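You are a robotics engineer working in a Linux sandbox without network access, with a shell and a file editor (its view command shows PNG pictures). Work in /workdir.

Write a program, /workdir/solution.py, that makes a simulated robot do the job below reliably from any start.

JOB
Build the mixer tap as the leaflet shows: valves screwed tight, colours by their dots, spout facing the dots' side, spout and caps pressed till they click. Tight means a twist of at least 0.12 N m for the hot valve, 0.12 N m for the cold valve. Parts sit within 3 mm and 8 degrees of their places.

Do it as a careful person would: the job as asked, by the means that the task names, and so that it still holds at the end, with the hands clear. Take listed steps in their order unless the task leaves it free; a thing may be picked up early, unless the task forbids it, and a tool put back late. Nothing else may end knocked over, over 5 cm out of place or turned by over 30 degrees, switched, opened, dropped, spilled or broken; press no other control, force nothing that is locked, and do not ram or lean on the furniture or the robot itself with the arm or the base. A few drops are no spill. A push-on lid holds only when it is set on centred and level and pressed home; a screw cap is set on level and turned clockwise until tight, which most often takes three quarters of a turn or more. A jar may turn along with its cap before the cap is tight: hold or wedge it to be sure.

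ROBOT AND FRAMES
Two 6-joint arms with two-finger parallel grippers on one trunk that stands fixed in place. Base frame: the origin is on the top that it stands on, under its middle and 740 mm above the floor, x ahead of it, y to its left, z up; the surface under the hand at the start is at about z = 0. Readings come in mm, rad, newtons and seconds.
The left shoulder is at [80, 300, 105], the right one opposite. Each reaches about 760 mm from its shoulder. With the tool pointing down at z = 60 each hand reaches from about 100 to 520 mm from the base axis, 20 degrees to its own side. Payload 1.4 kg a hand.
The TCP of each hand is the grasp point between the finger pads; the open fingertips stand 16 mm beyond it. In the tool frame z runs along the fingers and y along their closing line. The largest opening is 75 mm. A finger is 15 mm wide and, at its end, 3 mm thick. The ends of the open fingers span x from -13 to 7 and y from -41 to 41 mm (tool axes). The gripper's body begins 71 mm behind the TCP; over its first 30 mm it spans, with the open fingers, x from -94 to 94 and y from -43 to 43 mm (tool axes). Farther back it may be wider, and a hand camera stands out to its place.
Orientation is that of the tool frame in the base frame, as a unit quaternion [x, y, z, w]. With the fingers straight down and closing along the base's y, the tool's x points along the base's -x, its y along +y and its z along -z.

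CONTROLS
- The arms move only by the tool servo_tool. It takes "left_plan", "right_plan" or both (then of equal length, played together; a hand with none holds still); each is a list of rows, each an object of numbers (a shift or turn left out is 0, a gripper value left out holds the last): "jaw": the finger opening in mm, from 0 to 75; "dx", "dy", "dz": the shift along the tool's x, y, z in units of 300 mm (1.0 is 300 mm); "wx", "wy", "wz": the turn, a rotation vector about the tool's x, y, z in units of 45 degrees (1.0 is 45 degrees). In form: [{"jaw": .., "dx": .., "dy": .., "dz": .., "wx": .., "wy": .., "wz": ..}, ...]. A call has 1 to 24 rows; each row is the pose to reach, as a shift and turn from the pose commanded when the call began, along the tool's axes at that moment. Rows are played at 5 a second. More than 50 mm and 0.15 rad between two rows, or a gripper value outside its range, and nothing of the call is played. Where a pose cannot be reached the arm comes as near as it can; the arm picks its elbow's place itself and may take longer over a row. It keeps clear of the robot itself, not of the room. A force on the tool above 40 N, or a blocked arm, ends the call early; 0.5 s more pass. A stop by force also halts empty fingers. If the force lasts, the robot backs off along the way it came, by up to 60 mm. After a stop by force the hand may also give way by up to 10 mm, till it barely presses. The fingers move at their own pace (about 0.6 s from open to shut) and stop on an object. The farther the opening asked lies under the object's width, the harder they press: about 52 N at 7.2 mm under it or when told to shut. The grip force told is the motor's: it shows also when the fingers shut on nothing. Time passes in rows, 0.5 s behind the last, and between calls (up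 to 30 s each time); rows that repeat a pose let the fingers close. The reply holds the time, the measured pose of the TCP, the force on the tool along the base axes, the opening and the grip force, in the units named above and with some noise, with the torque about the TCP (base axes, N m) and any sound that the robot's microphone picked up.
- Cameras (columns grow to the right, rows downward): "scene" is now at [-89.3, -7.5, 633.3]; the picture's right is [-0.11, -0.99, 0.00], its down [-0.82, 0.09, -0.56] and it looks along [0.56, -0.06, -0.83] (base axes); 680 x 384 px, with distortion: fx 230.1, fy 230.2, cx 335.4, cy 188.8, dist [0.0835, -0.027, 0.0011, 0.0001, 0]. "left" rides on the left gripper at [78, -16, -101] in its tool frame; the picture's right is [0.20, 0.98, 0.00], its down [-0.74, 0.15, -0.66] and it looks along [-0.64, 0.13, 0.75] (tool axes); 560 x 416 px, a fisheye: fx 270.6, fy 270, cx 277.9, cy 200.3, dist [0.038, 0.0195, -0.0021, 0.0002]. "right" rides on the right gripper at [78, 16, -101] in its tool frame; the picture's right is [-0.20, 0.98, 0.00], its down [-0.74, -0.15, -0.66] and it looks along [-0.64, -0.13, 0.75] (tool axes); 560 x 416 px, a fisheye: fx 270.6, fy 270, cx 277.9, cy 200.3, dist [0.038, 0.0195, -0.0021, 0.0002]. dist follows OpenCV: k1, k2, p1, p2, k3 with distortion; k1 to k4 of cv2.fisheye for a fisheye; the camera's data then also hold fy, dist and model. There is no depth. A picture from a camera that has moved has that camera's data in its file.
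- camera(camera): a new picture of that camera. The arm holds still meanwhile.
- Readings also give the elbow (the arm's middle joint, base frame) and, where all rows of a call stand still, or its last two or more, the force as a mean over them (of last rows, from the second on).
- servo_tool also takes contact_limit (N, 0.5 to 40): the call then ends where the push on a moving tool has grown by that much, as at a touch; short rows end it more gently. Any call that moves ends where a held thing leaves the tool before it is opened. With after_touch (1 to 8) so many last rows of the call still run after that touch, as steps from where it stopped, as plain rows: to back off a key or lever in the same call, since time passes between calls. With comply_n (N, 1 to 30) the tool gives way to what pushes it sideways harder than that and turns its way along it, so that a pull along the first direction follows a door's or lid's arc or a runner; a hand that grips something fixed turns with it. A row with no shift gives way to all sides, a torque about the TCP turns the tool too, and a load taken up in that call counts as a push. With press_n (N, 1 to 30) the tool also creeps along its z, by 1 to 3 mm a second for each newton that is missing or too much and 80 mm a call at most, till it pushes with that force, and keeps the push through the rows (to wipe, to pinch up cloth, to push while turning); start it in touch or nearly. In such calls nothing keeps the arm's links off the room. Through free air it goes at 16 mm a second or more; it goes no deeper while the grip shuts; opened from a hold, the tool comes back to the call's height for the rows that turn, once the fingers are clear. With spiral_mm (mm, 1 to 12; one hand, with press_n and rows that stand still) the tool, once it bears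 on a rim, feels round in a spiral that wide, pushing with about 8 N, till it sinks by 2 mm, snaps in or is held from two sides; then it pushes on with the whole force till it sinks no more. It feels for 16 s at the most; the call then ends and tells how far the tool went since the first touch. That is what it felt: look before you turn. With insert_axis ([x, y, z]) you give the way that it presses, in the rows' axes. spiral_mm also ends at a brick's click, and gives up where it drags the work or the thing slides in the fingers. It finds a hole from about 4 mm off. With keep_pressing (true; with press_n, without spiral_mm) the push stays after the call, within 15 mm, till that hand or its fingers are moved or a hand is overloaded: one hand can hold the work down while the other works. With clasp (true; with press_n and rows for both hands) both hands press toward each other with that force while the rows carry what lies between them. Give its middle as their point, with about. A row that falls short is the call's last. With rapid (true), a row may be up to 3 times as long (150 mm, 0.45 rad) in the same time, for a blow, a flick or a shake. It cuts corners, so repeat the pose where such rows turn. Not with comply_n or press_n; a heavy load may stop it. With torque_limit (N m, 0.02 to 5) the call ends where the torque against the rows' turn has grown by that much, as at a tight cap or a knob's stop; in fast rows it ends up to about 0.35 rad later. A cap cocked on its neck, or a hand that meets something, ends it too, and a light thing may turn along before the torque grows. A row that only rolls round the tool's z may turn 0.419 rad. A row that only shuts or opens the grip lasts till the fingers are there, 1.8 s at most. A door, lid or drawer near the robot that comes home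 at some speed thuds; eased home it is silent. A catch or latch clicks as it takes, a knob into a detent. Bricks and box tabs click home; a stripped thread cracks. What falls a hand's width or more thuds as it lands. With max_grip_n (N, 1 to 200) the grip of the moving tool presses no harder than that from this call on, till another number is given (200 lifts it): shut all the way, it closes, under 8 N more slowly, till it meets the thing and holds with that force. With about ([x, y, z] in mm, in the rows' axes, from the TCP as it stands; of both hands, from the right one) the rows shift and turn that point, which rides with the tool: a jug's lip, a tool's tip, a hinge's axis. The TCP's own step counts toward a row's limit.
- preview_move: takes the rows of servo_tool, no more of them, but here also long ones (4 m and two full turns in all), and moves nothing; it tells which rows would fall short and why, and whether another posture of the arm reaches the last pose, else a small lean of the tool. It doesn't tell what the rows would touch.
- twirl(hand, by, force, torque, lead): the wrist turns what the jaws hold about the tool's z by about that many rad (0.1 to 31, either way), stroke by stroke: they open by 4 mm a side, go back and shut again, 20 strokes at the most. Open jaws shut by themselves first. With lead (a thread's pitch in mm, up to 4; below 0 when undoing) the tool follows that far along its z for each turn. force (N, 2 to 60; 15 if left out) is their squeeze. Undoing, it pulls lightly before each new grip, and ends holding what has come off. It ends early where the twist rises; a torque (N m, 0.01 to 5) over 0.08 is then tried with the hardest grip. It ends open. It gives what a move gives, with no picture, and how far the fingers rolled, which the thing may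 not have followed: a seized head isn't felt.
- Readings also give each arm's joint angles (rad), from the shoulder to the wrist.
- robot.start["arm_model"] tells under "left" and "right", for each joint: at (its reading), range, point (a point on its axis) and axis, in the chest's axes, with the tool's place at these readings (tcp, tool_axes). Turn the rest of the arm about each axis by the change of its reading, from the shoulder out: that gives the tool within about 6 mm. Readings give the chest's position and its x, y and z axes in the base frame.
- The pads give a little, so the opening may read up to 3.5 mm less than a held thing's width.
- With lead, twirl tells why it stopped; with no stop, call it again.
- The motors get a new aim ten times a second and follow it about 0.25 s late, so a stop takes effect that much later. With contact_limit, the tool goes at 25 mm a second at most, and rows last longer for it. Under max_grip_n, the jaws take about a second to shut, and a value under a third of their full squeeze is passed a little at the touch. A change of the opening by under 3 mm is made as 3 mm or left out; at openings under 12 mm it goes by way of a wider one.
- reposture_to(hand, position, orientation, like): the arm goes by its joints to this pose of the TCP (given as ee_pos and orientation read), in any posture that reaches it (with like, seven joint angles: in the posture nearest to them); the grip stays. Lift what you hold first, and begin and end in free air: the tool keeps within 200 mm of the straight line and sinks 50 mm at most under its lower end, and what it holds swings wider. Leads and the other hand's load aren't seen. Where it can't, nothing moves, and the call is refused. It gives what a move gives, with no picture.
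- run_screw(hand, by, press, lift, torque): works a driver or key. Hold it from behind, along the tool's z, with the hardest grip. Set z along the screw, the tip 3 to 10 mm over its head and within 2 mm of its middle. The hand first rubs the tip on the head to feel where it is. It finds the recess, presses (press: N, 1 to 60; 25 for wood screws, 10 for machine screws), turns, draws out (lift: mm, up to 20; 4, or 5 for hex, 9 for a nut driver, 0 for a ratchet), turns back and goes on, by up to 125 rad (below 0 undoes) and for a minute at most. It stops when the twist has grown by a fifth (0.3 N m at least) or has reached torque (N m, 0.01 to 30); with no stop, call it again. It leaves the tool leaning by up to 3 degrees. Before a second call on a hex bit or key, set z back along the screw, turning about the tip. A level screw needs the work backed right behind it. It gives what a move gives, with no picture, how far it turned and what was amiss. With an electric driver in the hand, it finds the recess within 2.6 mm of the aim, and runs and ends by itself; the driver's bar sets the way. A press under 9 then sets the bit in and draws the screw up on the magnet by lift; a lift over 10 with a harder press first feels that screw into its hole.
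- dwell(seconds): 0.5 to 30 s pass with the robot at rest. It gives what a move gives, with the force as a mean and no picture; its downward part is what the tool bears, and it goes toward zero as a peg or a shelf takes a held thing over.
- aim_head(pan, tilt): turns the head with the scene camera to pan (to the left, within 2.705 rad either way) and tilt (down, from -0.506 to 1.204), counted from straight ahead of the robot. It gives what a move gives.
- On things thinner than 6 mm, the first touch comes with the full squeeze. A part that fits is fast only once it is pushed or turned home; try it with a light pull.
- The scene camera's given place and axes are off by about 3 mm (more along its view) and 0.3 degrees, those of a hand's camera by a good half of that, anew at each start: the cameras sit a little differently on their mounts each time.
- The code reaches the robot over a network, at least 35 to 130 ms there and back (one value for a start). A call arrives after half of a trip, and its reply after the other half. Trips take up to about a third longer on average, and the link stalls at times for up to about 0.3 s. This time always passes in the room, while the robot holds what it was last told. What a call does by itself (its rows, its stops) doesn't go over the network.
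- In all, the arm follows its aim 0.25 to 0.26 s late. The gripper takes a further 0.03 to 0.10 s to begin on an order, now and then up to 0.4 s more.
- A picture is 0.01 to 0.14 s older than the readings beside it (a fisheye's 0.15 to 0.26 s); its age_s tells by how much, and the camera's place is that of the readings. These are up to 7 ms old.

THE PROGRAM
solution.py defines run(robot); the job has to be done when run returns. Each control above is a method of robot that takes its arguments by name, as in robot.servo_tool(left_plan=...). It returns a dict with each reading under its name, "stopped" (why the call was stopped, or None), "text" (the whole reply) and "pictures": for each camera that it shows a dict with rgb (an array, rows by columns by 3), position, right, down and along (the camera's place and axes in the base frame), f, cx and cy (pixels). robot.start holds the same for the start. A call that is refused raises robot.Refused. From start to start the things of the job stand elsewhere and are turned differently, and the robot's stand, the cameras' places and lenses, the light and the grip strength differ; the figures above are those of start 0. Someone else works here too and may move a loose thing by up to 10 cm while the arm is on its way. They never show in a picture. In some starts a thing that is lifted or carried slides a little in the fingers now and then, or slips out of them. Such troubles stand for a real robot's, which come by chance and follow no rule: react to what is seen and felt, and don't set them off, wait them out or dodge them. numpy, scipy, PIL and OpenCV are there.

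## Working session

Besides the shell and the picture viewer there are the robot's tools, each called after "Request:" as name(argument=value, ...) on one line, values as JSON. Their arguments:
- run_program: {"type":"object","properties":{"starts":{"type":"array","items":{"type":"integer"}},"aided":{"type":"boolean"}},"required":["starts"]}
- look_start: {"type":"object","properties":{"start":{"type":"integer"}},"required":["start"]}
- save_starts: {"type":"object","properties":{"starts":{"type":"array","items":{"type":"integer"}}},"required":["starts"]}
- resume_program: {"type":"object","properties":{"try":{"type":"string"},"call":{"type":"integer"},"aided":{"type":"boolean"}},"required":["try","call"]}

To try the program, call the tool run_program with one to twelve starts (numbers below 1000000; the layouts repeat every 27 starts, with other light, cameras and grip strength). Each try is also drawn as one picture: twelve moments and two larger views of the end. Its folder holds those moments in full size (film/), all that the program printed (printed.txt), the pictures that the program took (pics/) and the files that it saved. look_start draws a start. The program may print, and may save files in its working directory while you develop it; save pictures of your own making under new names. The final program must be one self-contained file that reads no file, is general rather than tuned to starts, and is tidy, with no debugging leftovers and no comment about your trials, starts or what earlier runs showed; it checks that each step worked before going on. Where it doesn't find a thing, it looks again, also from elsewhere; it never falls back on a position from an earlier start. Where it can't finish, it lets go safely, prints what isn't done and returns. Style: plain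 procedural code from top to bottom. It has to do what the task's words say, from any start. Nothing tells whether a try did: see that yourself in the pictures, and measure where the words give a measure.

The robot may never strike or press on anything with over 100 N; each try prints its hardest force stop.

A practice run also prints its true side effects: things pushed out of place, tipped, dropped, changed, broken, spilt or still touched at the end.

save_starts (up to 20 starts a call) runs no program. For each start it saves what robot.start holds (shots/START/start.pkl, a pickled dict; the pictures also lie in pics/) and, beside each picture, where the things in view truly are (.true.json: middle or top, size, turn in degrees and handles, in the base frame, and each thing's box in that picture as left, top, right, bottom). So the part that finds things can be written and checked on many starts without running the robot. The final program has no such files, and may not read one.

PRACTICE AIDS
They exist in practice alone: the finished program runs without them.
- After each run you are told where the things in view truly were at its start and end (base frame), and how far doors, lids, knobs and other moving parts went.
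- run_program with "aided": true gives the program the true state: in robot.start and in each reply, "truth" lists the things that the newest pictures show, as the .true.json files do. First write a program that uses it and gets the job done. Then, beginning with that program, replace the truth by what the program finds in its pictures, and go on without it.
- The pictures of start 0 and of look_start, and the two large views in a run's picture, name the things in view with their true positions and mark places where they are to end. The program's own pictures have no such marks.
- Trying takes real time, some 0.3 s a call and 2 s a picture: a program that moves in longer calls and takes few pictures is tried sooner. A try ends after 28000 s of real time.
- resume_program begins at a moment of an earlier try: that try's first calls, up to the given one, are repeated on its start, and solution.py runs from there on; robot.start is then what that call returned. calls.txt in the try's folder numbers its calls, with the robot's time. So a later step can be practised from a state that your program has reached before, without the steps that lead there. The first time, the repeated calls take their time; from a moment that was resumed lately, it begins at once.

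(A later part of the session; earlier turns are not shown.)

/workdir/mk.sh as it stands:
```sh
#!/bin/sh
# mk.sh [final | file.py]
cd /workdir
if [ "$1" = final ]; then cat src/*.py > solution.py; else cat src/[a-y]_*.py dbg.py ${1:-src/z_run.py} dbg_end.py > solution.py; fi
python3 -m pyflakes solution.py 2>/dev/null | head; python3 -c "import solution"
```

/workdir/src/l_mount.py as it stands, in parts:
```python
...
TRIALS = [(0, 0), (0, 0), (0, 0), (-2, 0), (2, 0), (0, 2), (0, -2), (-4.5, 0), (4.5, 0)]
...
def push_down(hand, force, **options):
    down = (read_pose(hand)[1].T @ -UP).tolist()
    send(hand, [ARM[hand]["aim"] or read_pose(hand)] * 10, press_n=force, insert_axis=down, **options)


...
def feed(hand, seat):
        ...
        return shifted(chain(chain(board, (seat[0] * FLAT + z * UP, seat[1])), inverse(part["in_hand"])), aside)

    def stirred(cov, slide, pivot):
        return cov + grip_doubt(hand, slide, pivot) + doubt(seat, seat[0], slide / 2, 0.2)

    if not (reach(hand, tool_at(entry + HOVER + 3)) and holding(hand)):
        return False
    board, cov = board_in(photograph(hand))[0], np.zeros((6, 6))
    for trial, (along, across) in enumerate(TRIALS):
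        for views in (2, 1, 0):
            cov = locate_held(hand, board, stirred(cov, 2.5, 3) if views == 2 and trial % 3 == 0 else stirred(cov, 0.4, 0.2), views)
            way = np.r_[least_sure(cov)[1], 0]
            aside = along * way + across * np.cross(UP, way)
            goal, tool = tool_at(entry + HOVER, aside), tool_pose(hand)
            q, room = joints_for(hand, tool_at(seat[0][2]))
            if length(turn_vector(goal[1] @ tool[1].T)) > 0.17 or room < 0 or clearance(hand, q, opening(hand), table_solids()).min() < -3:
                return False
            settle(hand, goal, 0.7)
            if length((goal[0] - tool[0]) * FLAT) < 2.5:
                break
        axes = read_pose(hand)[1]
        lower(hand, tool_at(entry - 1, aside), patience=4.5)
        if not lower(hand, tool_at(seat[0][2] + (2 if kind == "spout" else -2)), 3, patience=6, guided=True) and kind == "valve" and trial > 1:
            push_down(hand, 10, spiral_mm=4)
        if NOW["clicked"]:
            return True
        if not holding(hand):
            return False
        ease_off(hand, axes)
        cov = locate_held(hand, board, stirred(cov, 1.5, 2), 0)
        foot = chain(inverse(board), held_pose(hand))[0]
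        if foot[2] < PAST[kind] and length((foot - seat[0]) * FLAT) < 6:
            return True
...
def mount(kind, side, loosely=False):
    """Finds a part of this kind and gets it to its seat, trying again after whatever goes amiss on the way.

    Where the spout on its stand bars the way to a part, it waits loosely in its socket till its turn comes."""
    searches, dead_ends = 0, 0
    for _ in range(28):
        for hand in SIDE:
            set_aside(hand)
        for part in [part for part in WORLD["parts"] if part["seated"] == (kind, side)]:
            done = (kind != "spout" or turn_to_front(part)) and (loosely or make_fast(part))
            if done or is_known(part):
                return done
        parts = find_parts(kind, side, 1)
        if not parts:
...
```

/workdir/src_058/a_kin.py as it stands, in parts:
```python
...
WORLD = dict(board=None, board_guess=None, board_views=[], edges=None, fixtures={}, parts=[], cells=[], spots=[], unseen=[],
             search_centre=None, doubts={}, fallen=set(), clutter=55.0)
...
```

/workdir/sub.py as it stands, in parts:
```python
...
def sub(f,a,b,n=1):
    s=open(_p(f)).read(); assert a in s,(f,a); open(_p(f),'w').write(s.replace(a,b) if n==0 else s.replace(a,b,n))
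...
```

```bash
cd /workdir; cat src/k_handle.py src/z_run.py; cat src/c_plan.py
```

```text
# ------------------------------------------------------------------ taking up and letting go

GRIP = {"valve": 200, "cover": 30, "handle": 200, "cap": 200, "spout": 200}
PRESS = 4


def refit(picture, part):
    """Measures a loose part anew where it is expected. False if it doesn't show there.

    From straight above a cover looks much the same either way up, so after a fall both ways are tried."""
    kind, pose = part["kind"], part["pose"]
    either_way = kind == "cover" and kind in WORLD["fallen"] and abs(pose[1][2, 2]) > 0.7
    starts = [pose] + [with_middle(kind, middle(kind, pose), pose[1] @ rot(1, np.pi))] * int(either_way)
    searches = [(resting_doubt(kind, pose, 6 * wider, 2 * wider, 3 if kind == "valve" else 1), 20 * wider) for wider in (1, 2)]
    if kind == "spout":
        searches = [(doubt(pose, pose[0], [2, 2, 1], [0.5, 0.5, 1]), 8) if part.get("in_stand") else (doubt(pose, middle(kind, pose), 4, 2), 20)]
    for cov, reach in searches:
        fits = [seek_outline(picture, kind, part["side"], start, cov, table_solids(part), reach, 4) for start in starts]
        fit = max(fits, key=lambda fit: fit["merit"] + 5 * (fit is fits[0]))
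        if fit["share"] > LEAST_SHARE[kind] and fit["support"] > max(15, 0.75 * reach) and (kind != "spout" or fit["strain"] < 12):
            part["pose"] = fit["pose"]
            return True
    return False


def is_upturned(part):
    """Whether close views show a handle lying upside down: only on its underside is the hole chamfered."""
    contrasts, shifts = [], np.vstack([circle(r, 0, 8) for r in (0, 0.35, 0.7)])[:, None]
    for _ in range(5):
        picture = is_known(part) and len(contrasts) < 3 and look_at(part["pose"][0] + 17 * UP, 130, 200, part)
        if picture and refit(picture, part) and in_view(picture, part["pose"][0] + circle(12, 17, 8), 230).all():
            rings = [(part["pose"][0] + circle(r, 17, 24) + shifts).reshape(-1, 3) for r in (5.2, 7.6)]
            inner, outer = (sample(picture["image"], project(picture, P)).mean(1).reshape(len(shifts), -1) + 0.15 for P in rings)
            contrasts.append(np.abs(np.log(inner / outer)).mean(1).min())
    return sum(contrasts) > 0.115 * len(contrasts)


def grip_doubt(hand, slide, pivot):
    """Covariance of a held part that may have slid and pivoted between the pads by so much."""
    tool = tool_pose(hand)
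    return doubt(held_pose(hand), tool[0] + tool[1] @ PAD, np.array([1, 0.25, 1]) * slide, np.array([0.4, 1, 0.4]) * pivot, tool[1])


def measure_held(hand, picture, cov, blur=0, over=(np.zeros(3), np.eye(3))):
    """Corrects how the held part sits in the fingers, and returns the doubt left in that; None if it doesn't show.

    over: how the picture shows the surroundings shifted from where they are thought to be."""
    part, tool = ARM[hand]["held"], chain(over, tool_pose(hand))

    def attempt(pivot, slack, reach, sunk=0):
        spin = rot(1, np.radians(pivot))
        start = shifted(chain(chain(tool, (PAD - spin @ PAD, spin)), part["in_hand"]), -sunk * UP)
        return refine(picture, part["kind"], part["side"], start, cov + grip_doubt(hand, *slack), blur, table_solids(), reach)

    best = attempt(0, (0, 0), 10)
    fits = [best] + [attempt(pivot, (1.5, 4), 10) for pivot in (-18, -9, 9, 18) if part["kind"] == "valve"]
    slid = [attempt(0, (2, 3), 10, sunk) for sunk in (7, 14, 21) if part["kind"] in ("valve", "spout") and picture["camera"] == hand]
    fits += [dict(fit, merit=fit["merit"] - 18) for fit in slid if fit and fit["merit"] > 18]
    if not any(fits) and (picture["camera"] == hand or part["kind"] == "spout"):
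        fits = [attempt(0, (6, 7), 26)] + [attempt(pivot, (3, 5), 14) for pivot in (-28, -14, 14, 28) if part["kind"] != "spout"]
    best = max([fit for fit in fits if fit], key=lambda fit: fit["merit"] + 6 * (fit is best), default=None)
    if best:
        part["in_hand"] = chain(inverse(tool), best["pose"])
    return best and best["cov"]


def holding(hand):
    """Whether the part is still between the fingers. If it isn't, it will be searched for under the hand."""
    held = ARM[hand]["held"]
    if held and set_jaw(hand, 0, GRIP[held["kind"]]) < 3:
        ARM[hand]["held"] = None
        count_as_fallen(held, tool_pose(hand)[0])
    return ARM[hand]["held"] is not None


def still_there(part, hand):
    """Looks once more before a part is touched, and measures it anew if it shows well enough for that.

    One that was missed at this place before, and has since been seen not to have moved, isn't missed again."""
    picture, before = photograph(hand), part["pose"]
    note_fixtures(picture)
    shown = in_view(picture, load_balls(part["kind"], before)[:, :3], 400).mean() > 0.45
    trusted = part.get("in_stand") or not shown or length(before[0] - part.get("missed_at", np.inf)) < 8
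    there = (part.get("in_stand") or shown) and refit(picture, part) or trusted
    found = part["pose"]
    note_parts(picture)
    if there:
        part["pose"] = found
    else:
        part.update(range=999, missed_at=before[0])
        search_again(before[0])
    return there and is_known(part)


def close_in(hand, tool):
    """Brings the open fingers to a grasp along their own direction. False if something holds them off."""
    if not settle(hand, backed(tool, 22), 1):
        return False
    if lower(hand, tool, 6, -tool[1][:, 2], 8):
        return True
    ease_off(hand, read_pose(hand)[1])
    return length(tool_pose(hand)[0] - tool[0]) < 4.5


def lift(hand, tool):
    """Raises the gripped part with the tool going to this pose, and higher where it sags or slides. True if it is held."""
    high = middle(ARM[hand]["held"]["kind"], chain(tool, ARM[hand]["held"]["in_hand"]))[2]
    for _ in range(3):
        slide(hand, tool, step=6)
        if not holding(hand):
            return False
        measure_held(hand, photograph(hand), grip_doubt(hand, 2, 3))
        short = high - middle(ARM[hand]["held"]["kind"], held_pose(hand))[2]
        tool = shifted(tool, short * UP)
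        if short < 10 or joints_for(hand, tool)[1] < 0:
            break
    return True


def pick_up(part, plan):
    """Goes near a part, looks again, and takes it if it is still there. True when it is in the hand."""
    hand, kind, planned = plan["hand"], part["kind"], part["pose"]
    if not (park(OTHER[hand]) and reach(hand, backed(plan["tool"], plan["back"]), plan["jaw"]) and still_there(part, hand)):
        return False
    found = part["pose"]
    tool = chain(found, chain(inverse(planned), plan["tool"]))
    q, room = joints_for(hand, tool)
    if (length(tool[0] - plan["tool"][0]) > 14 or length(turn_vector(found[1] @ planned[1].T)) > 0.25 or room < 0
            or clearance(hand, q, plan["jaw"], obstacles(hand))[0, 1] < -1):
        return False
    if close_in(hand, tool):
        narrowest, widest = (4, 50) if "spot" in plan else (plan["width"] - 6, plan["width"] + 4)
        if kind == "spout":
            narrowest, widest = plan["width"] - 1.8, plan["width"] + 1.8
        if narrowest < set_jaw(hand, 0, GRIP[kind]) < widest or kind == "handle" and abs(opening(hand) - plan["width"]) < 4:
            part.update(pose=None, in_hand=plan["in_hand"], gripped=plan["in_hand"],
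                        width=max(plan["width"], opening(hand)), in_stand=False)
            ARM[hand]["held"] = part
            return lift(hand, shifted(tool, plan["lift"] * UP))
    ARM[hand]["barred"].append(q)
    set_jaw(hand, plan["jaw"])
    slide(hand, backed(tool, plan["back"]), fresh=True)
    part["range"] = 0 if part.get("in_stand") else 999
    return False


def drag(part, plan):
    """Goes near a part, looks again, sets the shut fingertips down lightly and draws them along the planned way."""
    hand, planned = plan["hand"], part["pose"]
    if not (park(OTHER[hand]) and reach(hand, shifted(plan["tool"], 26 * UP), 0) and still_there(part, hand)):
        return
    shift = chain(part["pose"], chain(inverse(planned), plan["tool"]))[0] - plan["tool"][0]
    tool = shifted(plan["tool"], shift)
    if length(shift) > 12:
        return
    if settle(hand, shifted(tool, 8 * UP), 1):
        lower(hand, tool, patience=9)
        going = bear_down(hand, PRESS, np.zeros(3))
        for step in np.diff(plan["way"], axis=0):
            going = going and tool_pose(hand)[0][2] > tool[0][2] - 9 and bear_down(hand, PRESS, step)
        part["pose"] = plan["end"] if going else part["pose"]
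    nudge(hand, 15 * UP, 8)
    slide(hand, shifted(tool_pose(hand), 15 * UP), fresh=True)
    part["range"] = 999


def let_go(hand, pose):
    """Opens the fingers and draws them back from the part, which now lies at this pose."""
    part, tool = ARM[hand]["held"], tool_pose(hand)
    set_jaw(hand, min(opening(hand) + 14, part["width"] + 12))
    ARM[hand]["held"] = None
    part["pose"] = pose
    slide(hand, backed(tool, 25), step=8, fresh=True)


def lower(hand, pose, step=3.0, up=UP, patience=3.5, guided=False):
    """Lowers the tool to a pose in short steps; False if it is held up. Unless guided, it is steered at each step."""
    lag = 0
    while lag < patience:
        above = (tool_pose(hand)[0] - pose[0]) @ up
        if above < 0.6:
            return True
        down = min(above, step)
        if not (nudge(hand, -down * up) if guided else slide(hand, shifted(pose, (above - down) * up), fresh=True)):
            return False
        lag = max(0, lag + max(down, 1.5) - above + (tool_pose(hand)[0] - pose[0]) @ up)
    return False


def tip_over(hand, axis):
    """Vaults a handle, which stands on one spoke with its axis this way, on over it, while it pivots in a light grip."""
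    set_jaw(hand, 0, 8)
    for step in (0, 9.5, 9.5):
        bear_down(hand, PRESS, step * unit(axis * FLAT))


def put_down(hand, spot):
    """Lays the held part on a spot of the table."""
    part = ARM[hand]["held"]
    tool = chain(spot, inverse(part["gripped"]))
    if not (reach(hand, shifted(tool, 30 * UP)) and holding(hand)):
        return False
    picture = photograph(hand)
    measure_held(hand, picture, grip_doubt(hand, 2, 3))
    note_parts(picture)
    balls = load_balls(part["kind"], chain(tool, part["in_hand"]))
    if min((solid_distance(shape, balls[:, :3]) - balls[:, 3]).min() for shape in table_solids()) < 8:
        return False
    tool = shifted(tool, (0.5 - (balls[:, 2] - balls[:, 3]).min()) * UP)
    settle(hand, shifted(tool, 8 * UP), 2)
    lower(hand, tool)
    on_edge = part["kind"] == "handle" and not is_upright(spot)
    if on_edge:
        tip_over(hand, spot[1][:, 2])
    let_go(hand, spot)
    if on_edge:
        count_as_fallen(part, spot[0] + 45 * spot[1][:, 2])
    elif not is_upright(spot):
        WORLD["fallen"].add(part["kind"])
    part["range"] = 999
    return True


def set_aside(hand):
    """Lays the held part on a bare spot nearby as it lay when it was taken, or failing that right under the hand."""
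    for spare in (1, 2, 3, 5, 8, 12):
        if not holding(hand):
            return
        part = ARM[hand]["held"]
        poses = spot_poses(part["kind"], part["lay"])
        score = rate_places(hand, part["kind"], part["gripped"], part["width"], shifted(poses, spare * UP), 30, obstacles(hand), True)
        score -= length(poses[0] - tool_pose(hand)[0]) / 300 + RANDOM.random(len(score)) / 3
        if len(score) and score.max() > -50 and put_down(hand, some(poses, score.argmax())):
            return
    if holding(hand):
        part, axes = ARM[hand]["held"], read_pose(hand)[1]
        lower(hand, shifted(tool_pose(hand), -lowest_point(part["kind"], held_pose(hand))[2] * UP))
        ease_off(hand, axes)
        let_go(hand, held_pose(hand))
        count_as_fallen(part, part["pose"][0])


def run(robot):
    NOW.update(robot.start, robot=robot)
    note_mounts(robot.start)
    for hand in SIDE:
        raise_arm(hand)
    left_over, square = list(STEPS), {}
    if survey_station() and survey_parts():
        while left_over and mount(*left_over[0]):
            kind, side = left_over.pop(0)
            for part in WORLD["parts"] if kind in CLICKING else ():
                if part["seated"] and part["kind"] == "handle" and side in (None, part["seated"][1]):
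                    square[part["seated"][1]] = square_up(part)
        for hand in SIDE:
            set_aside(hand)
            park(hand)
    faults = [f"the {side} {kind}" if side else f"the {kind}" for kind, side in left_over]
    faults += [f"squaring the {side} handle" for side in square if not square[side]]
    print("Not done: " + ", ".join(faults) if faults else "The tap is built.")
# ------------------------------------------------------------------ choosing grasps

PAD = np.array([-3.0, 0.0, 7.0])
BACK_OFF = 45.0
YAWS = np.radians(np.arange(-180, 180, 15.0))
# How far a part is lifted when picked, and where its foot hovers before it goes in.
LIFT = {"valve": 32.0, "cover": 20.0, "handle": 20.0, "cap": 20.0, "spout": 30.0}
ENTRY_Z = {"valve": SOCKET_TOP, "cover": STEM_TOP, "handle": STEM_TOP, "cap": STEM_TOP, "spout": SOCKET_TOP}
HOVER = 7.0
# The hand sinks by this much while it presses the spout home.
SINK = 20.0
PAST = {"valve": 55.0, "cover": 80.0, "handle": 92.0, "cap": 109.8, "spout": 56.0}
LYING = np.radians(8)
# A standing or lying part is dragged with the fingertips set on its top: so far along its axis, and so far above that.
CROWN = {"cover": (26, 0), "handle": (17, 0), "cap": (12.5, 0)}
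FLANK = {"valve": (27.5, 11.5), "cover": (9, 18.5), "cap": (6, 9.5), "spout": (75, 9)}
# The height of its middle and the tilt with which a part is set down halfway to being turned over.
ON_EDGE = {"cover": (19.0, 88), "handle": (25.0, 88), "cap": (10.5, 98)}
SYMMETRY = {"valve": YAWS, "cover": YAWS, "cap": YAWS, "handle": YAWS[::6], "spout": np.zeros(1)}


def working_hands():
    return [hand for hand in SIDE if ARM[hand]["calibrated"]]


def rate(hand, poses, jaw, solids, load=None, on_table=False, slack=0.02):
    """A score for each tool pose from the room in its joints and around it; far below zero where it won't do.

    A hand that holds its part already makes do with a little less room than was planned for."""
    q, room = joints_for(hand, poses)
    score = np.full(room.shape, -99.0)
    reached = room > 0.012
    for barred in ARM[hand]["barred"]:
        reached &= length((q - barred) * LEVERS) > 45
    if reached.any():
        gap = clearance(hand, q[reached], jaw, solids, load, slack, on_table).min(1)
        merit = 1.5 * np.sqrt(np.minimum(room[reached], 0.25) / 0.25) + 1.5 * np.sqrt(np.clip(gap / 10, 0, 1))
        score[reached] = np.where(gap > (-1.0 if ARM[hand]["held"] else 1.0), merit - 3, -99)
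    return score


def backed(poses, distance):
    return poses[0] - distance * poses[1][..., 2], poses[1]


def some(poses, index):
    return poses[0][index], poses[1][index]


def around(points, axes, floor, pad=PAD, rise=False):
    """Tool poses that have these points between the pads, drawn back or else raised till the fingertips clear the floor."""
< truncated lines 312-338 >
...right):
    leans = (-25, -15, 0, 10, 20, 30, 38, 44, 47, 50, 53)
    if kind == "valve":
        return [family(YAWS, 27.5, lean, 24, jaw, -min(abs(lean), 60) / 100 - cost) for jaw, cost in ((42, 0), (33, 0.5))
                for lean in (*range(-75, -50, 3), *range(-45, 61, 15), *range(66, 80, 3))]
    if kind == "handle":
        return [family(YAWS[first::6], 8.5, lean, width, jaw, -abs(lean - 20) / 50 - cost)
                for first, width, jaw, cost in ((0, 57, 75, 0), (3, 30, 48, 1.2)) for lean in leans]
    if kind == "spout":
        riser = [family([yaw], z, lean, 18, jaw, -z / 80 - abs(abs(lean) - 60) / 60 - cost) for jaw, cost in ((44, 0), (32, 0.8))
                 for z in (48, 65, 85) for yaw in YAWS for lean in (-90, -75, -60, -45, 30, 45, 60, 75, 90)]
        return riser + [family([yaw], ARC_CENTRE[2], lean, 18, 38, -3 - bend / 200 - abs(abs(lean) - 90) / 90, bend=bend)
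                        for bend in (0, 55, 90, 130, 175) for yaw in YAWS[::2] for lean in (-130, -110, -90, -70, -50, 50, 70, 90, 110, 130)]
    z, width = (6, 37) if kind == "cover" else (4, 19)
    if not upright:
        fallen = (-160, -140, -133, -130, -127, -110, -90, -70, -55, -48, -43, -39, 50, 55, 60, 70, 90, 110, 138, 142, 145, 160, 180)
        return [family(YAWS, high, lean, width, width + 16, -abs(abs(lean) % 180 - 50) / 200, pad=(pad, 0, 11.5))
                for lean in fallen for high in (4, z + 4) for pad in (-5, 0)]
    return [family(YAWS, z + high, lean, width, width + spare, -min(abs(lean - 20), 45) / 50 - high / 8 - (spare < 18) / 2)
            for lean in leans for spare in (18, 10) for high in (0, 8 if kind == "cover" else 3)]


def picks(hand, part, pose, solids, rough=False):
    """The best way to take the part at this pose, for each family of grasps that has one."""
    kind, upright = part["kind"], is_upright(pose)
    rough = rough and kind == "valve" and not upright
    families = rough_valve_grasps() if rough else grasp_families(kind, upright)
    member, table = np.repeat(np.arange(len(families)), [len(rows) for rows in families]), np.vstack(families)
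    yaw, lean, skew, roll, bend, z, width, jaw, merit = table[:, :9].T
    local = ARC_CENTRE + np.einsum("nij,nj->ni", rot(0, bend), z[:, None] * UP - ARC_CENTRE)
    points, gripped = pose[0] + local @ pose[1].T, rot(2, skew) @ pose[1]
    axes = gripped @ rot(0, bend) @ tool_axes(yaw, lean) @ rot(2, roll)
    tools = around(points, axes, pose[0][2] + (22 if kind == "valve" else 2.5) if upright else 2.0, table[:, 9:], kind != "valve")
    askew = np.abs(axes[:, 2, 1]) * (roll == 0)
    score = np.where((axes[:, 2, 2] < 0.02) & (askew < (0.55 if rough else 0.3)), merit - 2 * askew, -99)
    lift, back = LIFT[kind] if upright else 18.0, 30.0 if rough else BACK_OFF
    score[joints_for(hand, shifted(tools, lift * UP))[1] < 0.012] = -99
    solids = solids + moved(SOLIDS[kind], pose)
    for size in set(jaw):
        for distance, share in ((0, 0.6), (back, 0.2), (18, 0.2), (9, 0), (0.7 * back, 0)):
            k = np.nonzero((score > -50) & (jaw == size))[0]
            rating = rate(hand, backed(some(tools, k), distance), size, solids, on_table=True)
            score[k] += np.where(rating < -50, -99, rating * share)
    found = []
    for i in set(member[score > -50]):
        k = np.argmax(np.where(member == i, score, -999))
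        spin = rot(2, yaw[k] if kind in ("cover", "cap") else 0)
        in_hand = chain(inverse(some(tools, k)), (points[k] - gripped[k] @ local[k], gripped[k] @ spin))
        found.append(dict(hand=hand, tool=some(tools, k), in_hand=in_hand, width=width[k], jaw=jaw[k],
                          lift=lift, back=back, score=score[k], ease=score[k]))
    return sorted(found, key=lambda pick: -pick["score"])


def rate_places(hand, kind, in_hand, width, poses, rise, solids, on_table=False):
    """Scores for setting a held part down at these poses from the height rise, and for letting go there."""
    tools = chain(poses, inverse(in_hand))
    score = rate(hand, shifted(tools, rise * UP), width, solids, load_balls(kind, in_hand))
    for way, share in ((tools, 0.7), (backed(tools, 25), 0.1)):
        k = score > -50
        rating = rate(hand, some(way, k), width + 12, solids, on_table=on_table)
        score[k] += np.where(rating < -50, -99, rating * share)
    return score


def best_seat(hand, kind, side, in_hand, width, solids):
    """The best pose for a held part at its place on the board, and its score.

    A valve first rests on top of its thread. The spout may go in at any turn if need be, and be turned afterward."""
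    turns = YAWS if kind == "spout" else SYMMETRY[kind]
    seats = chain(WORLD["board"], (np.tile([SOCKET_X[side], 0, SEAT_Z[kind] + 5 * (kind == "valve")], (len(turns), 1)), rot(2, turns)))
    score = rate_places(hand, kind, in_hand, width, seats, ENTRY_Z[kind] + HOVER + 3 - seats[0][0, 2], solids)
    if kind == "spout":
        pressed = rate(hand, shifted(chain(seats, inverse(in_hand)), -SINK * UP), width, solids)
        score += np.where(np.abs(turns) < 0.01, np.maximum(pressed, -3.5) / 2 + 0.4, -3 - np.abs(turns) / 3)
    return score.max(), some(seats, score.argmax())


def direct_plan(part, pose, side):
    """The best pick, with either hand, from which the part can go straight to its seat."""
    best = None
    for hand in working_hands():
        solids = obstacles(hand, part, other=PARK)
        for pick in picks(hand, part, pose, solids):
            if best and pick["score"] < best["score"]:
                break
            score, seat = best_seat(hand, part["kind"], side, pick["in_hand"], pick["width"], solids)
            if score > -50 and (not best or score + pick["score"] > best["score"]):
                best = dict(pick, score=score + pick["score"], seat=seat)
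    return best


def bare_spots(gap):
    gaps = np.min([solid_distance(shape, WORLD["spots"] + 10 * UP) for shape in table_solids() + POST], 0)
    return WORLD["spots"][gaps > gap]


def flip_plan(part, pose):
    """A pick, and a spot on which a part that lies upside down is set on its side. A handle is then tipped on over."""
    kind, spots, options = part["kind"], bare_spots(70), []
    (height, tilt), spots = ON_EDGE[kind], np.repeat(spots[np.argsort(length(spots - pose[0]))[:40]], len(YAWS), 0)
    for hand in working_hands() if len(spots) else ():
        solids = obstacles(hand, part, other=PARK)
        for pick in [pick for pick in picks(hand, part, pose, solids) if kind != "handle" or pick["width"] > 50]:
            tool = pick["in_hand"][1].T
            standing = min((turn(way * np.radians(tilt) * tool[:, 1]) for way in (-1, 1)), key=lambda R: (R @ tool)[2, 2])
            poses = with_middle(kind, spots + height * UP, np.resize(rot(2, YAWS) @ standing, (len(spots), 3, 3)))
            score = rate_places(hand, kind, pick["in_hand"], pick["width"], poses, 35, solids, True)
            score += pick["score"] / 2 - length(poses[0] - pose[0]) / 300
            options += [dict(pick, score=score.max(), spot=some(poses, score.argmax()))] if score.max() > -50 else []
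    return max(options, key=lambda plan: plan["score"], default=None)


def onward_plan(part, pose, side):
    overturned = part.get("upturned") or part["kind"] in ON_EDGE and pose[1][2, 2] < -0.7
    return flip_plan(part, pose) if overturned else direct_plan(part, pose, side)


def spot_poses(kind, pose):
    """A part, now at rest at this pose, set on every bare spot of the table at every turn."""
    spots, axes = bare_spots(50), pose[1]
    rests = [] if kind == "spout" else [(np.zeros(3), rot(2, yaw_of(axes)))]
    if kind == "valve":
        level = tool_axes(np.arctan2(*axes[1::-1, 2]), 0)[:, 0] * -np.cos(LYING) - UP * np.sin(LYING)
        rests = [(11.7 * UP - 30 * level, turn_onto(axes[:, 2], level) @ axes)]
    elif kind != "spout" and axes[2, 2] < -0.7:
        rests = [with_middle(kind, MIDDLES[kind], rot(1, np.pi))]
    elif kind == "spout" or kind in ON_SIDE and not is_upright(pose):
        rests += [on_side(kind, np.zeros(3), 0, way) for way in (-1, 1)]
    feet, turns = (np.concatenate(values) for values in zip(*[chain((0, rot(2, YAWS)), rest) for rest in rests]))
    poses = (spots[:, None] + feet).reshape(-1, 3), np.tile(turns, (len(spots), 1, 1))
    P = poses[0][:, None] + BALLS[kind][:, :3] @ poses[1].transpose(0, 2, 1)
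    return some(poses, (least_gap(P, BALLS[kind][:, 3], table_solids() + POST) > 15) & on_table(P, 40).all(1))


def detour_plan(part, side):
    """A pick and a bare spot of the table from which the part can then go on at one go."""
    kind, foot = part["kind"], part["pose"][0]
    poses = spot_poses(kind, part["pose"])
    turned = poses[1]
    handy = {}
    for hand in SIDE:
        lying = turned[:, 2, 2] < 0.5
        heading, lean = np.where(lying[:, None], -turned[:, :, 2], poses[0] - arm_foot(hand)), np.radians(20 + 25 * lying)
        room = joints_for(hand, (poses[0] + 15 * UP, tool_axes(np.arctan2(heading[:, 1], heading[:, 0]), lean)))[1]
        handy[hand] = np.clip(room, 0, 0.25) * 4
    options = []
    for hand in working_hands():
        solids = obstacles(hand, part, other=PARK)
        for pick in picks(hand, part, part["pose"], solids, rough=True)[:6:2]:
            k = np.nonzero(np.maximum(*handy.values()) > 0.3)[0]
            score = pick["score"] + rate_places(hand, kind, pick["in_hand"], pick["width"], some(poses, k), 30, solids, True)
            score -= length(poses[0][k] - foot) / 600
            options += [(value, i, pick) for value, i in zip(score, k) if value > -50]
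    best = None
    for hand in SIDE:
        options.sort(key=lambda option: -option[0] - handy[hand][option[1]] - RANDOM.random())
        for value, i, pick in options[:30]:
            onward = onward_plan(part, some(poses, i), side)
            if onward and (not best or value + onward["score"] > best["score"]):
                best = dict(pick, score=value + onward["score"], spot=some(poses, i))
    return best


def tip_poses(hand, part, point, count):
    """Tool poses that set the shut fingertips down on a point on or beside a part, and their scores."""
    solids, way = obstacles(hand, part, other=PARK), point - arm_foot(hand)
    lean = RANDOM.uniform(0, 1.2, count)
    R = tool_axes(np.arctan2(way[1], way[0]) + RANDOM.normal(0, 0.5, count), lean) @ rot(2, RANDOM.uniform(-2.3, 2.3, count))
    corners = patch([-10, 4], [-1.5, 1.5], 16) @ R.transpose(0, 2, 1)
    weights = np.exp(-corners[..., 2:] / 1.5)
    tools = point - (corners * weights).sum(1) / weights.sum(1), R
    score = rate(hand, shifted(tools, -2 * UP * (point[2] > 5)), 0, solids, on_table=True) - lean
    for rise, share in ((4, 0), (12, 0), (26, 0.3)):
        k = np.nonzero(score > -50)[0]
        rating = rate(hand, shifted(some(tools, k), rise * UP), 0, solids + moved(SOLIDS[part["kind"]], part["pose"]))
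        score[k] += np.where(rating < -50, -99, rating * share)
    best = np.argsort(-score - RANDOM.random(count))[:min(25, (score > -50).sum())]
    return some(tools, best), score[best]


def drag_shifts(part):
    """Shifts along which a part can slide over the table, and how much handier each would leave it."""
    balls, shifts = load_balls(part["kind"], part["pose"]), np.vstack([circle(r, 0, 24) for r in (20, 45, 80, 120)])
    P = balls[:, :3] + np.linspace(0, 1, 13)[:, None, None, None] * shifts[:, None]
    solids = table_solids(part) + POST + arm_mount("left") + arm_mount("right")
    gap = (np.min([solid_distance(shape, P) for shape in solids], 0) - balls[:, 3]).min(2)
    out = np.min([length(P.mean(2) - arm_foot(hand)) for hand in working_hands()], 0)
    handy = np.minimum(gap, 45) / 20 - np.maximum(out - 430, 0) / 60
    free = (gap >= np.minimum(gap[0] - 0.5, 8)).all(0) & on_table(P[-1].mean(1), 70)
    return shifts[free], (handy[-1] - handy[0])[free]


def drag_plan(part, count=4000):
    """A way to set the fingertips on top of a part and draw it to where it is easier to take."""
    tops = CROWN if is_upright(part["pose"]) else FLANK if abs(part["pose"][1][2, 2]) < 0.5 else {}
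    if part["kind"] not in tops:
        return None
    (shifts, gains), (along, above), best = drag_shifts(part), tops[part["kind"]], None
    for hand in working_hands() if len(shifts) else ():
        solids = obstacles(hand, part, other=PARK)
        tools, scores = tip_poses(hand, part, part["pose"][0] + along * part["pose"][1][:, 2] + above * UP, count)
        for p, R, score in zip(*tools, scores):
            ends = [rate(hand, (p + t * shifts, np.tile(R, (len(shifts), 1, 1))), 0, solids, slack=0.08) for t in (0.25, 0.5, 0.75, 1)]
            value = score + 2 * gains + 0.3 * np.min(ends, 0)
            k = value.argmax()
            if value[k] > (best["score"] if best else -20):
                way = np.linspace(0, 1, int(length(shifts[k]) / 24) + 2)[:, None] * shifts[k]
                best = dict(hand=hand, tool=(p, R), way=way, end=shifted(part["pose"], shifts[k]), score=value[k], gain=gains[k])
    return best if best and best["gain"] > 0.3 or count > 50000 else drag_plan(part, 5 * count) or best


def swing_plan(part):
    """A way to set the fingertips beside the stem of a lying valve and sweep it round till it is easier to take."""
    if part["kind"] != "valve" or is_upright(part["pose"]):
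        return None
    (foot, axes), best = part["pose"], None
    pivot, along = (foot + 22 * axes[:, 2]) * FLAT, unit(axes[:, 2] * FLAT)

    def ease(pose):
        return max([pick["score"] for hand in working_hands()
                    for pick in picks(hand, part, pose, obstacles(hand, part, other=PARK), True)], default=-6)

    now = ease(part["pose"])
    for angle in np.radians([-25, 25, -50, 50, -75, 75, -100, 100]):
        angles = angle * np.linspace(0, 1, 6)
        poses = swung(part["pose"], pivot, angles)
        balls = np.array([load_balls("valve", pose) for pose in zip(*poses)])
        gap = (np.min([solid_distance(shape, balls[..., :3]) for shape in table_solids(part)], 0) - balls[..., 3]).min(1)
        gain = ease(some(poses, -1)) - now if gap.min() > min(gap[0], 0) - 3 else 0
        behind = -np.sign(angle) * np.cross(UP, along)
        way = np.vstack([39 * along + 14 * behind, rot(2, angles[1:]) @ (39 * along + 7 * behind)])
        for hand in working_hands() if gain > 0.3 else ():
            (p, R), score = tip_poses(hand, part, pivot + way[0] + 1.5 * UP, 8000)
            for shift in way - way[0] if len(score) else ():
                score += 0.1 * rate(hand, (p + shift, R), 0, obstacles(hand, part, other=PARK), on_table=True)
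            value = score + 2 * gain - abs(angle) / 2
            if len(score) and score.max() > -8 and (not best or value.max() > best["score"]):
                best = dict(hand=hand, tool=some((p, R), score.argmax()), way=way - way[0], end=some(poses, -1), score=value.max(), gain=gain)
    return best
```

```bash
cd /workdir; cat sub.py; grep -n "^NOW\|^WORLD\|^ARM" -A3 src/*.py | head -40; cat summ.py
```

```text
def _p(f): return '/workdir/src/'+f+('' if f.endswith('.py') else '.py')
def sub(f,a,b,n=1):
    s=open(_p(f)).read(); assert a in s,(f,a); open(_p(f),'w').write(s.replace(a,b) if n==0 else s.replace(a,b,n))
def swap(f,start,end,new):
    s=open(_p(f)).read(); a=s.index(start); b=s.index(end,a+1) if end else len(s); open(_p(f),'w').write(s[:a]+new+s[b:])
src/a_kin.py:13:ARM = {hand: dict(fix=np.zeros(15), calibrated=False, aim=None, mount=None, held=None, barred=[]) for hand in SIDE}
src/a_kin.py-14-# The robot, its newest readings, and what is known of the table.
src/a_kin.py:15:NOW = {}
src/a_kin.py:16:WORLD = dict(board=None, board_guess=None, board_views=[], edges=None, fixtures={}, parts=[], cells=[], spots=[], unseen=[],
src/a_kin.py-17-             search_centre=None, doubts={}, fallen=set(), clutter=55.0)
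src/a_kin.py-18-
src/a_kin.py-19-
--
src/b_space.py:92:ARM_RADII = np.array([39.0] * 5 + [37.0] * 5 + [45.0, 37.0, 37.0, 37.0])
src/b_space.py-93-
src/b_space.py-94-
src/b_space.py-95-def tool_balls(hand, jaw):
import sys,glob,re
fz=0
for d in sorted(sum([glob.glob('/workdir/runs/'+a+'*') for a in sys.argv[1:]],[]),key=lambda d:(d.split('/')[-1][:3],int(d.split('start')[1]))):
    try: L=open(d+'/log.txt').read().split('\n')
    except Exception: print(d,'no log'); continue
    out=[]; cur=None; head=[]
    for l in L:
        t=l[5:].strip(); n=l[:4].strip()
        if t.startswith('mount ->'): cur.append('' if 'True' in t else 'FAILED'); continue
        if t.startswith('mount '): cur=[n+':'+'-'.join(w[:2] for w in t.split()[1:])]; out.append(cur); continue
        c=cur if cur is not None else head
        if t.startswith('calibrate') and 'False' in t: c.append('NOCAL')
        elif t.startswith('survey') and 'False' in t: c.append('NOSURVEY')
        elif t.startswith('plan_for'): c.append('NOPLAN' if 'None]' in t.split('->')[1][-8:] else t.split('plan ')[1][0].upper()+('~' if 'spot' in t else ''))
        elif t.startswith('STOP'): c.append('' if 'torque' in t or 'it sank' in t else 'reach@'+n if 'out of reach' in t else 'STOP@%s(%s)'%(n,re.sub(r'.*hand\): ','',t)[:22]))
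        elif t.startswith('SOUND'): c.append(t[13:])
        elif t.startswith('PRESS'): c.append('p'+t.split()[1])
        elif t.startswith('look_at'): c.append('o' if 'pic' in t else 'x')
        elif t.startswith('lower') and 'False' in t: c.append('held@'+n if ' 6 [' in t or l.startswith('    ') and 0 else '')
        elif t.startswith('nudge_up'): c.append('miss@'+n)
        elif t.startswith('board None'): c.append('b?')
        elif t.startswith('measure_held') and 'False' in t: c.append('h?')
        elif t.startswith('off_seat'): v=t.split('->')[1].strip(' []').split(','); c.append('z'+v[0][:4]+('/%.0f'%(57.3*float(v[1])) if len(v)>1 and ('handle' in t or 'spout' in t) else ''))
        elif t.startswith('square_up') and '->' not in t: cur=[n+':sq-'+t.split()[1][:2]]; out.append(cur)
        elif t.startswith('square_up'): pass
        elif t.startswith('observe'): c.append(('h?' if ' own ' in t else 'c?') if '-> None' in t else '')
        elif t.startswith('push'): fz=max(globals().get('fz',0),float(t.split('F [')[1].split(']')[0].split()[2]))
        elif t.startswith('press_home'): c.append('F%d'%fz if '->' in t else ''); fz=0
        elif t.startswith('face_front'): c.append('true'+t.split(' y')[-1][:7].strip("']") if '->' in t else '')
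        elif t.startswith('watch'): c.append('w' if '-> True' in t else 'nw')
        elif re.search(r'-> (False|None)',t) and not t.startswith(('set_aside','inspect','drag','put_in_place')): c.append(t.split()[0]+'!'+n)
        elif t.startswith(('drag','press_again','take_again')) and '->' not in t: c.append(t.split()[0]+'@'+n)
        elif 'Error' in l: c.append(l[:100])
        elif t.startswith('cpu'): head.append('calls %s cpu %d'%(n,float(t.split()[1])))
    f=lambda c:re.sub(r'\b([ox])( \1)+\b',lambda m:m[1]+str(len(m[0])//2+1),' '.join(w for w in c if w))
    print(d.split('/')[-1],f(head),'|',' | '.join(f(c) for c in out))
```

```bash
cd /workdir; cat > ed.py <<'EOF'
from sub import *
sub('l_mount','''    for trial, (along, across) in enumerate(TRIALS):
        for views in (2, 1, 0):''','''    for trial in range(len(TRIALS)):
        along, across = TRIALS[WORLD["misses"] % len(TRIALS)]
        for views in (2, 1, 0):''')
sub('l_mount','''and kind == "valve" and trial > 1:
            push_down(hand, 10, spiral_mm=4)
''','''and kind == "valve" and WORLD["misses"] > 1:
            push_down(hand, 10, spiral_mm=4)
''')
sub('l_mount','''            return True
        if abs(foot[2] - entry) < 6:''','''            return True
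        WORLD["misses"] += 1
        if abs(foot[2] - entry) < 6:''')
sub('l_mount','''    searches, dead_ends = 0, 0
''','''    searches, dead_ends, WORLD["misses"] = 0, 0, 0
''')
sub('a_kin','''fallen=set(), clutter=55.0)''','''fallen=set(), clutter=55.0, misses=0)''')
EOF
python3 ed.py; diff -r src src_058 | head -80; ./mk.sh
```

```text
diff -r src/a_kin.py src_058/a_kin.py
17c17
<              search_centre=None, doubts={}, fallen=set(), clutter=55.0, misses=0)
---
>              search_centre=None, doubts={}, fallen=set(), clutter=55.0)
diff -r src/j_find.py src_058/j_find.py
127,128c127
<         whole = usable(picture, project(picture, centre + circle(19, 0, 12))).all()
<         return whole and (pose[1][2, 2] < -0.7 or bright > max(1.3 * dull, 0.7))
---
>         return usable(picture, project(picture, centre + circle(19, 0, 12))).all() and bright > max(1.3 * dull, 0.7)
diff -r src/k_handle.py src_058/k_handle.py
8,10c8
<     """Measures a loose part anew where it is expected. False if it doesn't show there.
< 
<     From straight above a cover looks much the same either way up, so after a fall both ways are tried."""
---
>     """Measures a loose part anew where it is expected. False if it doesn't show there."""
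12,13d9
<     either_way = kind == "cover" and kind in WORLD["fallen"] and abs(pose[1][2, 2]) > 0.7
<     starts = [pose] + [with_middle(kind, middle(kind, pose), pose[1] @ rot(1, np.pi))] * int(either_way)
18,19c14
<         fits = [seek_outline(picture, kind, part["side"], start, cov, table_solids(part), reach, 4) for start in starts]
<         fit = max(fits, key=lambda fit: fit["merit"] + 5 * (fit is fits[0]))
---
>         fit = seek_outline(picture, kind, part["side"], pose, cov, table_solids(part), reach, 4)
diff -r src/l_mount.py src_058/l_mount.py
106,107c106
<     for trial in range(len(TRIALS)):
<         along, across = TRIALS[WORLD["misses"] % len(TRIALS)]
---
>     for trial, (along, across) in enumerate(TRIALS):
121c120
<         if not lower(hand, tool_at(seat[0][2] + (2 if kind == "spout" else -2)), 3, patience=6, guided=True) and kind == "valve" and WORLD["misses"] > 1:
---
>         if not lower(hand, tool_at(seat[0][2] + (2 if kind == "spout" else -2)), 3, patience=6, guided=True) and kind == "valve" and trial > 1:
132d130
<         WORLD["misses"] += 1
255,260d252
< def nut_shows(picture, foot):
<     """Whether the brass of a valve's nut shows where a cover with its foot here would hide it."""
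<     facing = 12 * rot(2, np.radians([-45, -22, 0, 22, 45])) @ unit((picture["eye"] - foot) * FLAT)
<     return evidence([picture], foot + np.vstack([facing + z * UP for z in (4, 8, 12)]), "brass").mean() > 0.1
< 
< 
269c261
<     if fit["share"] < LEAST_SHARE[kind] or kind == "cover" and fit["pose"][0][2] < seat[0][2] + 5 and nut_shows(picture, seat[0]):
---
>     if fit["share"] < LEAST_SHARE[kind]:
421c413
<     searches, dead_ends, WORLD["misses"] = 0, 0, 0
---
>     searches, dead_ends = 0, 0
```

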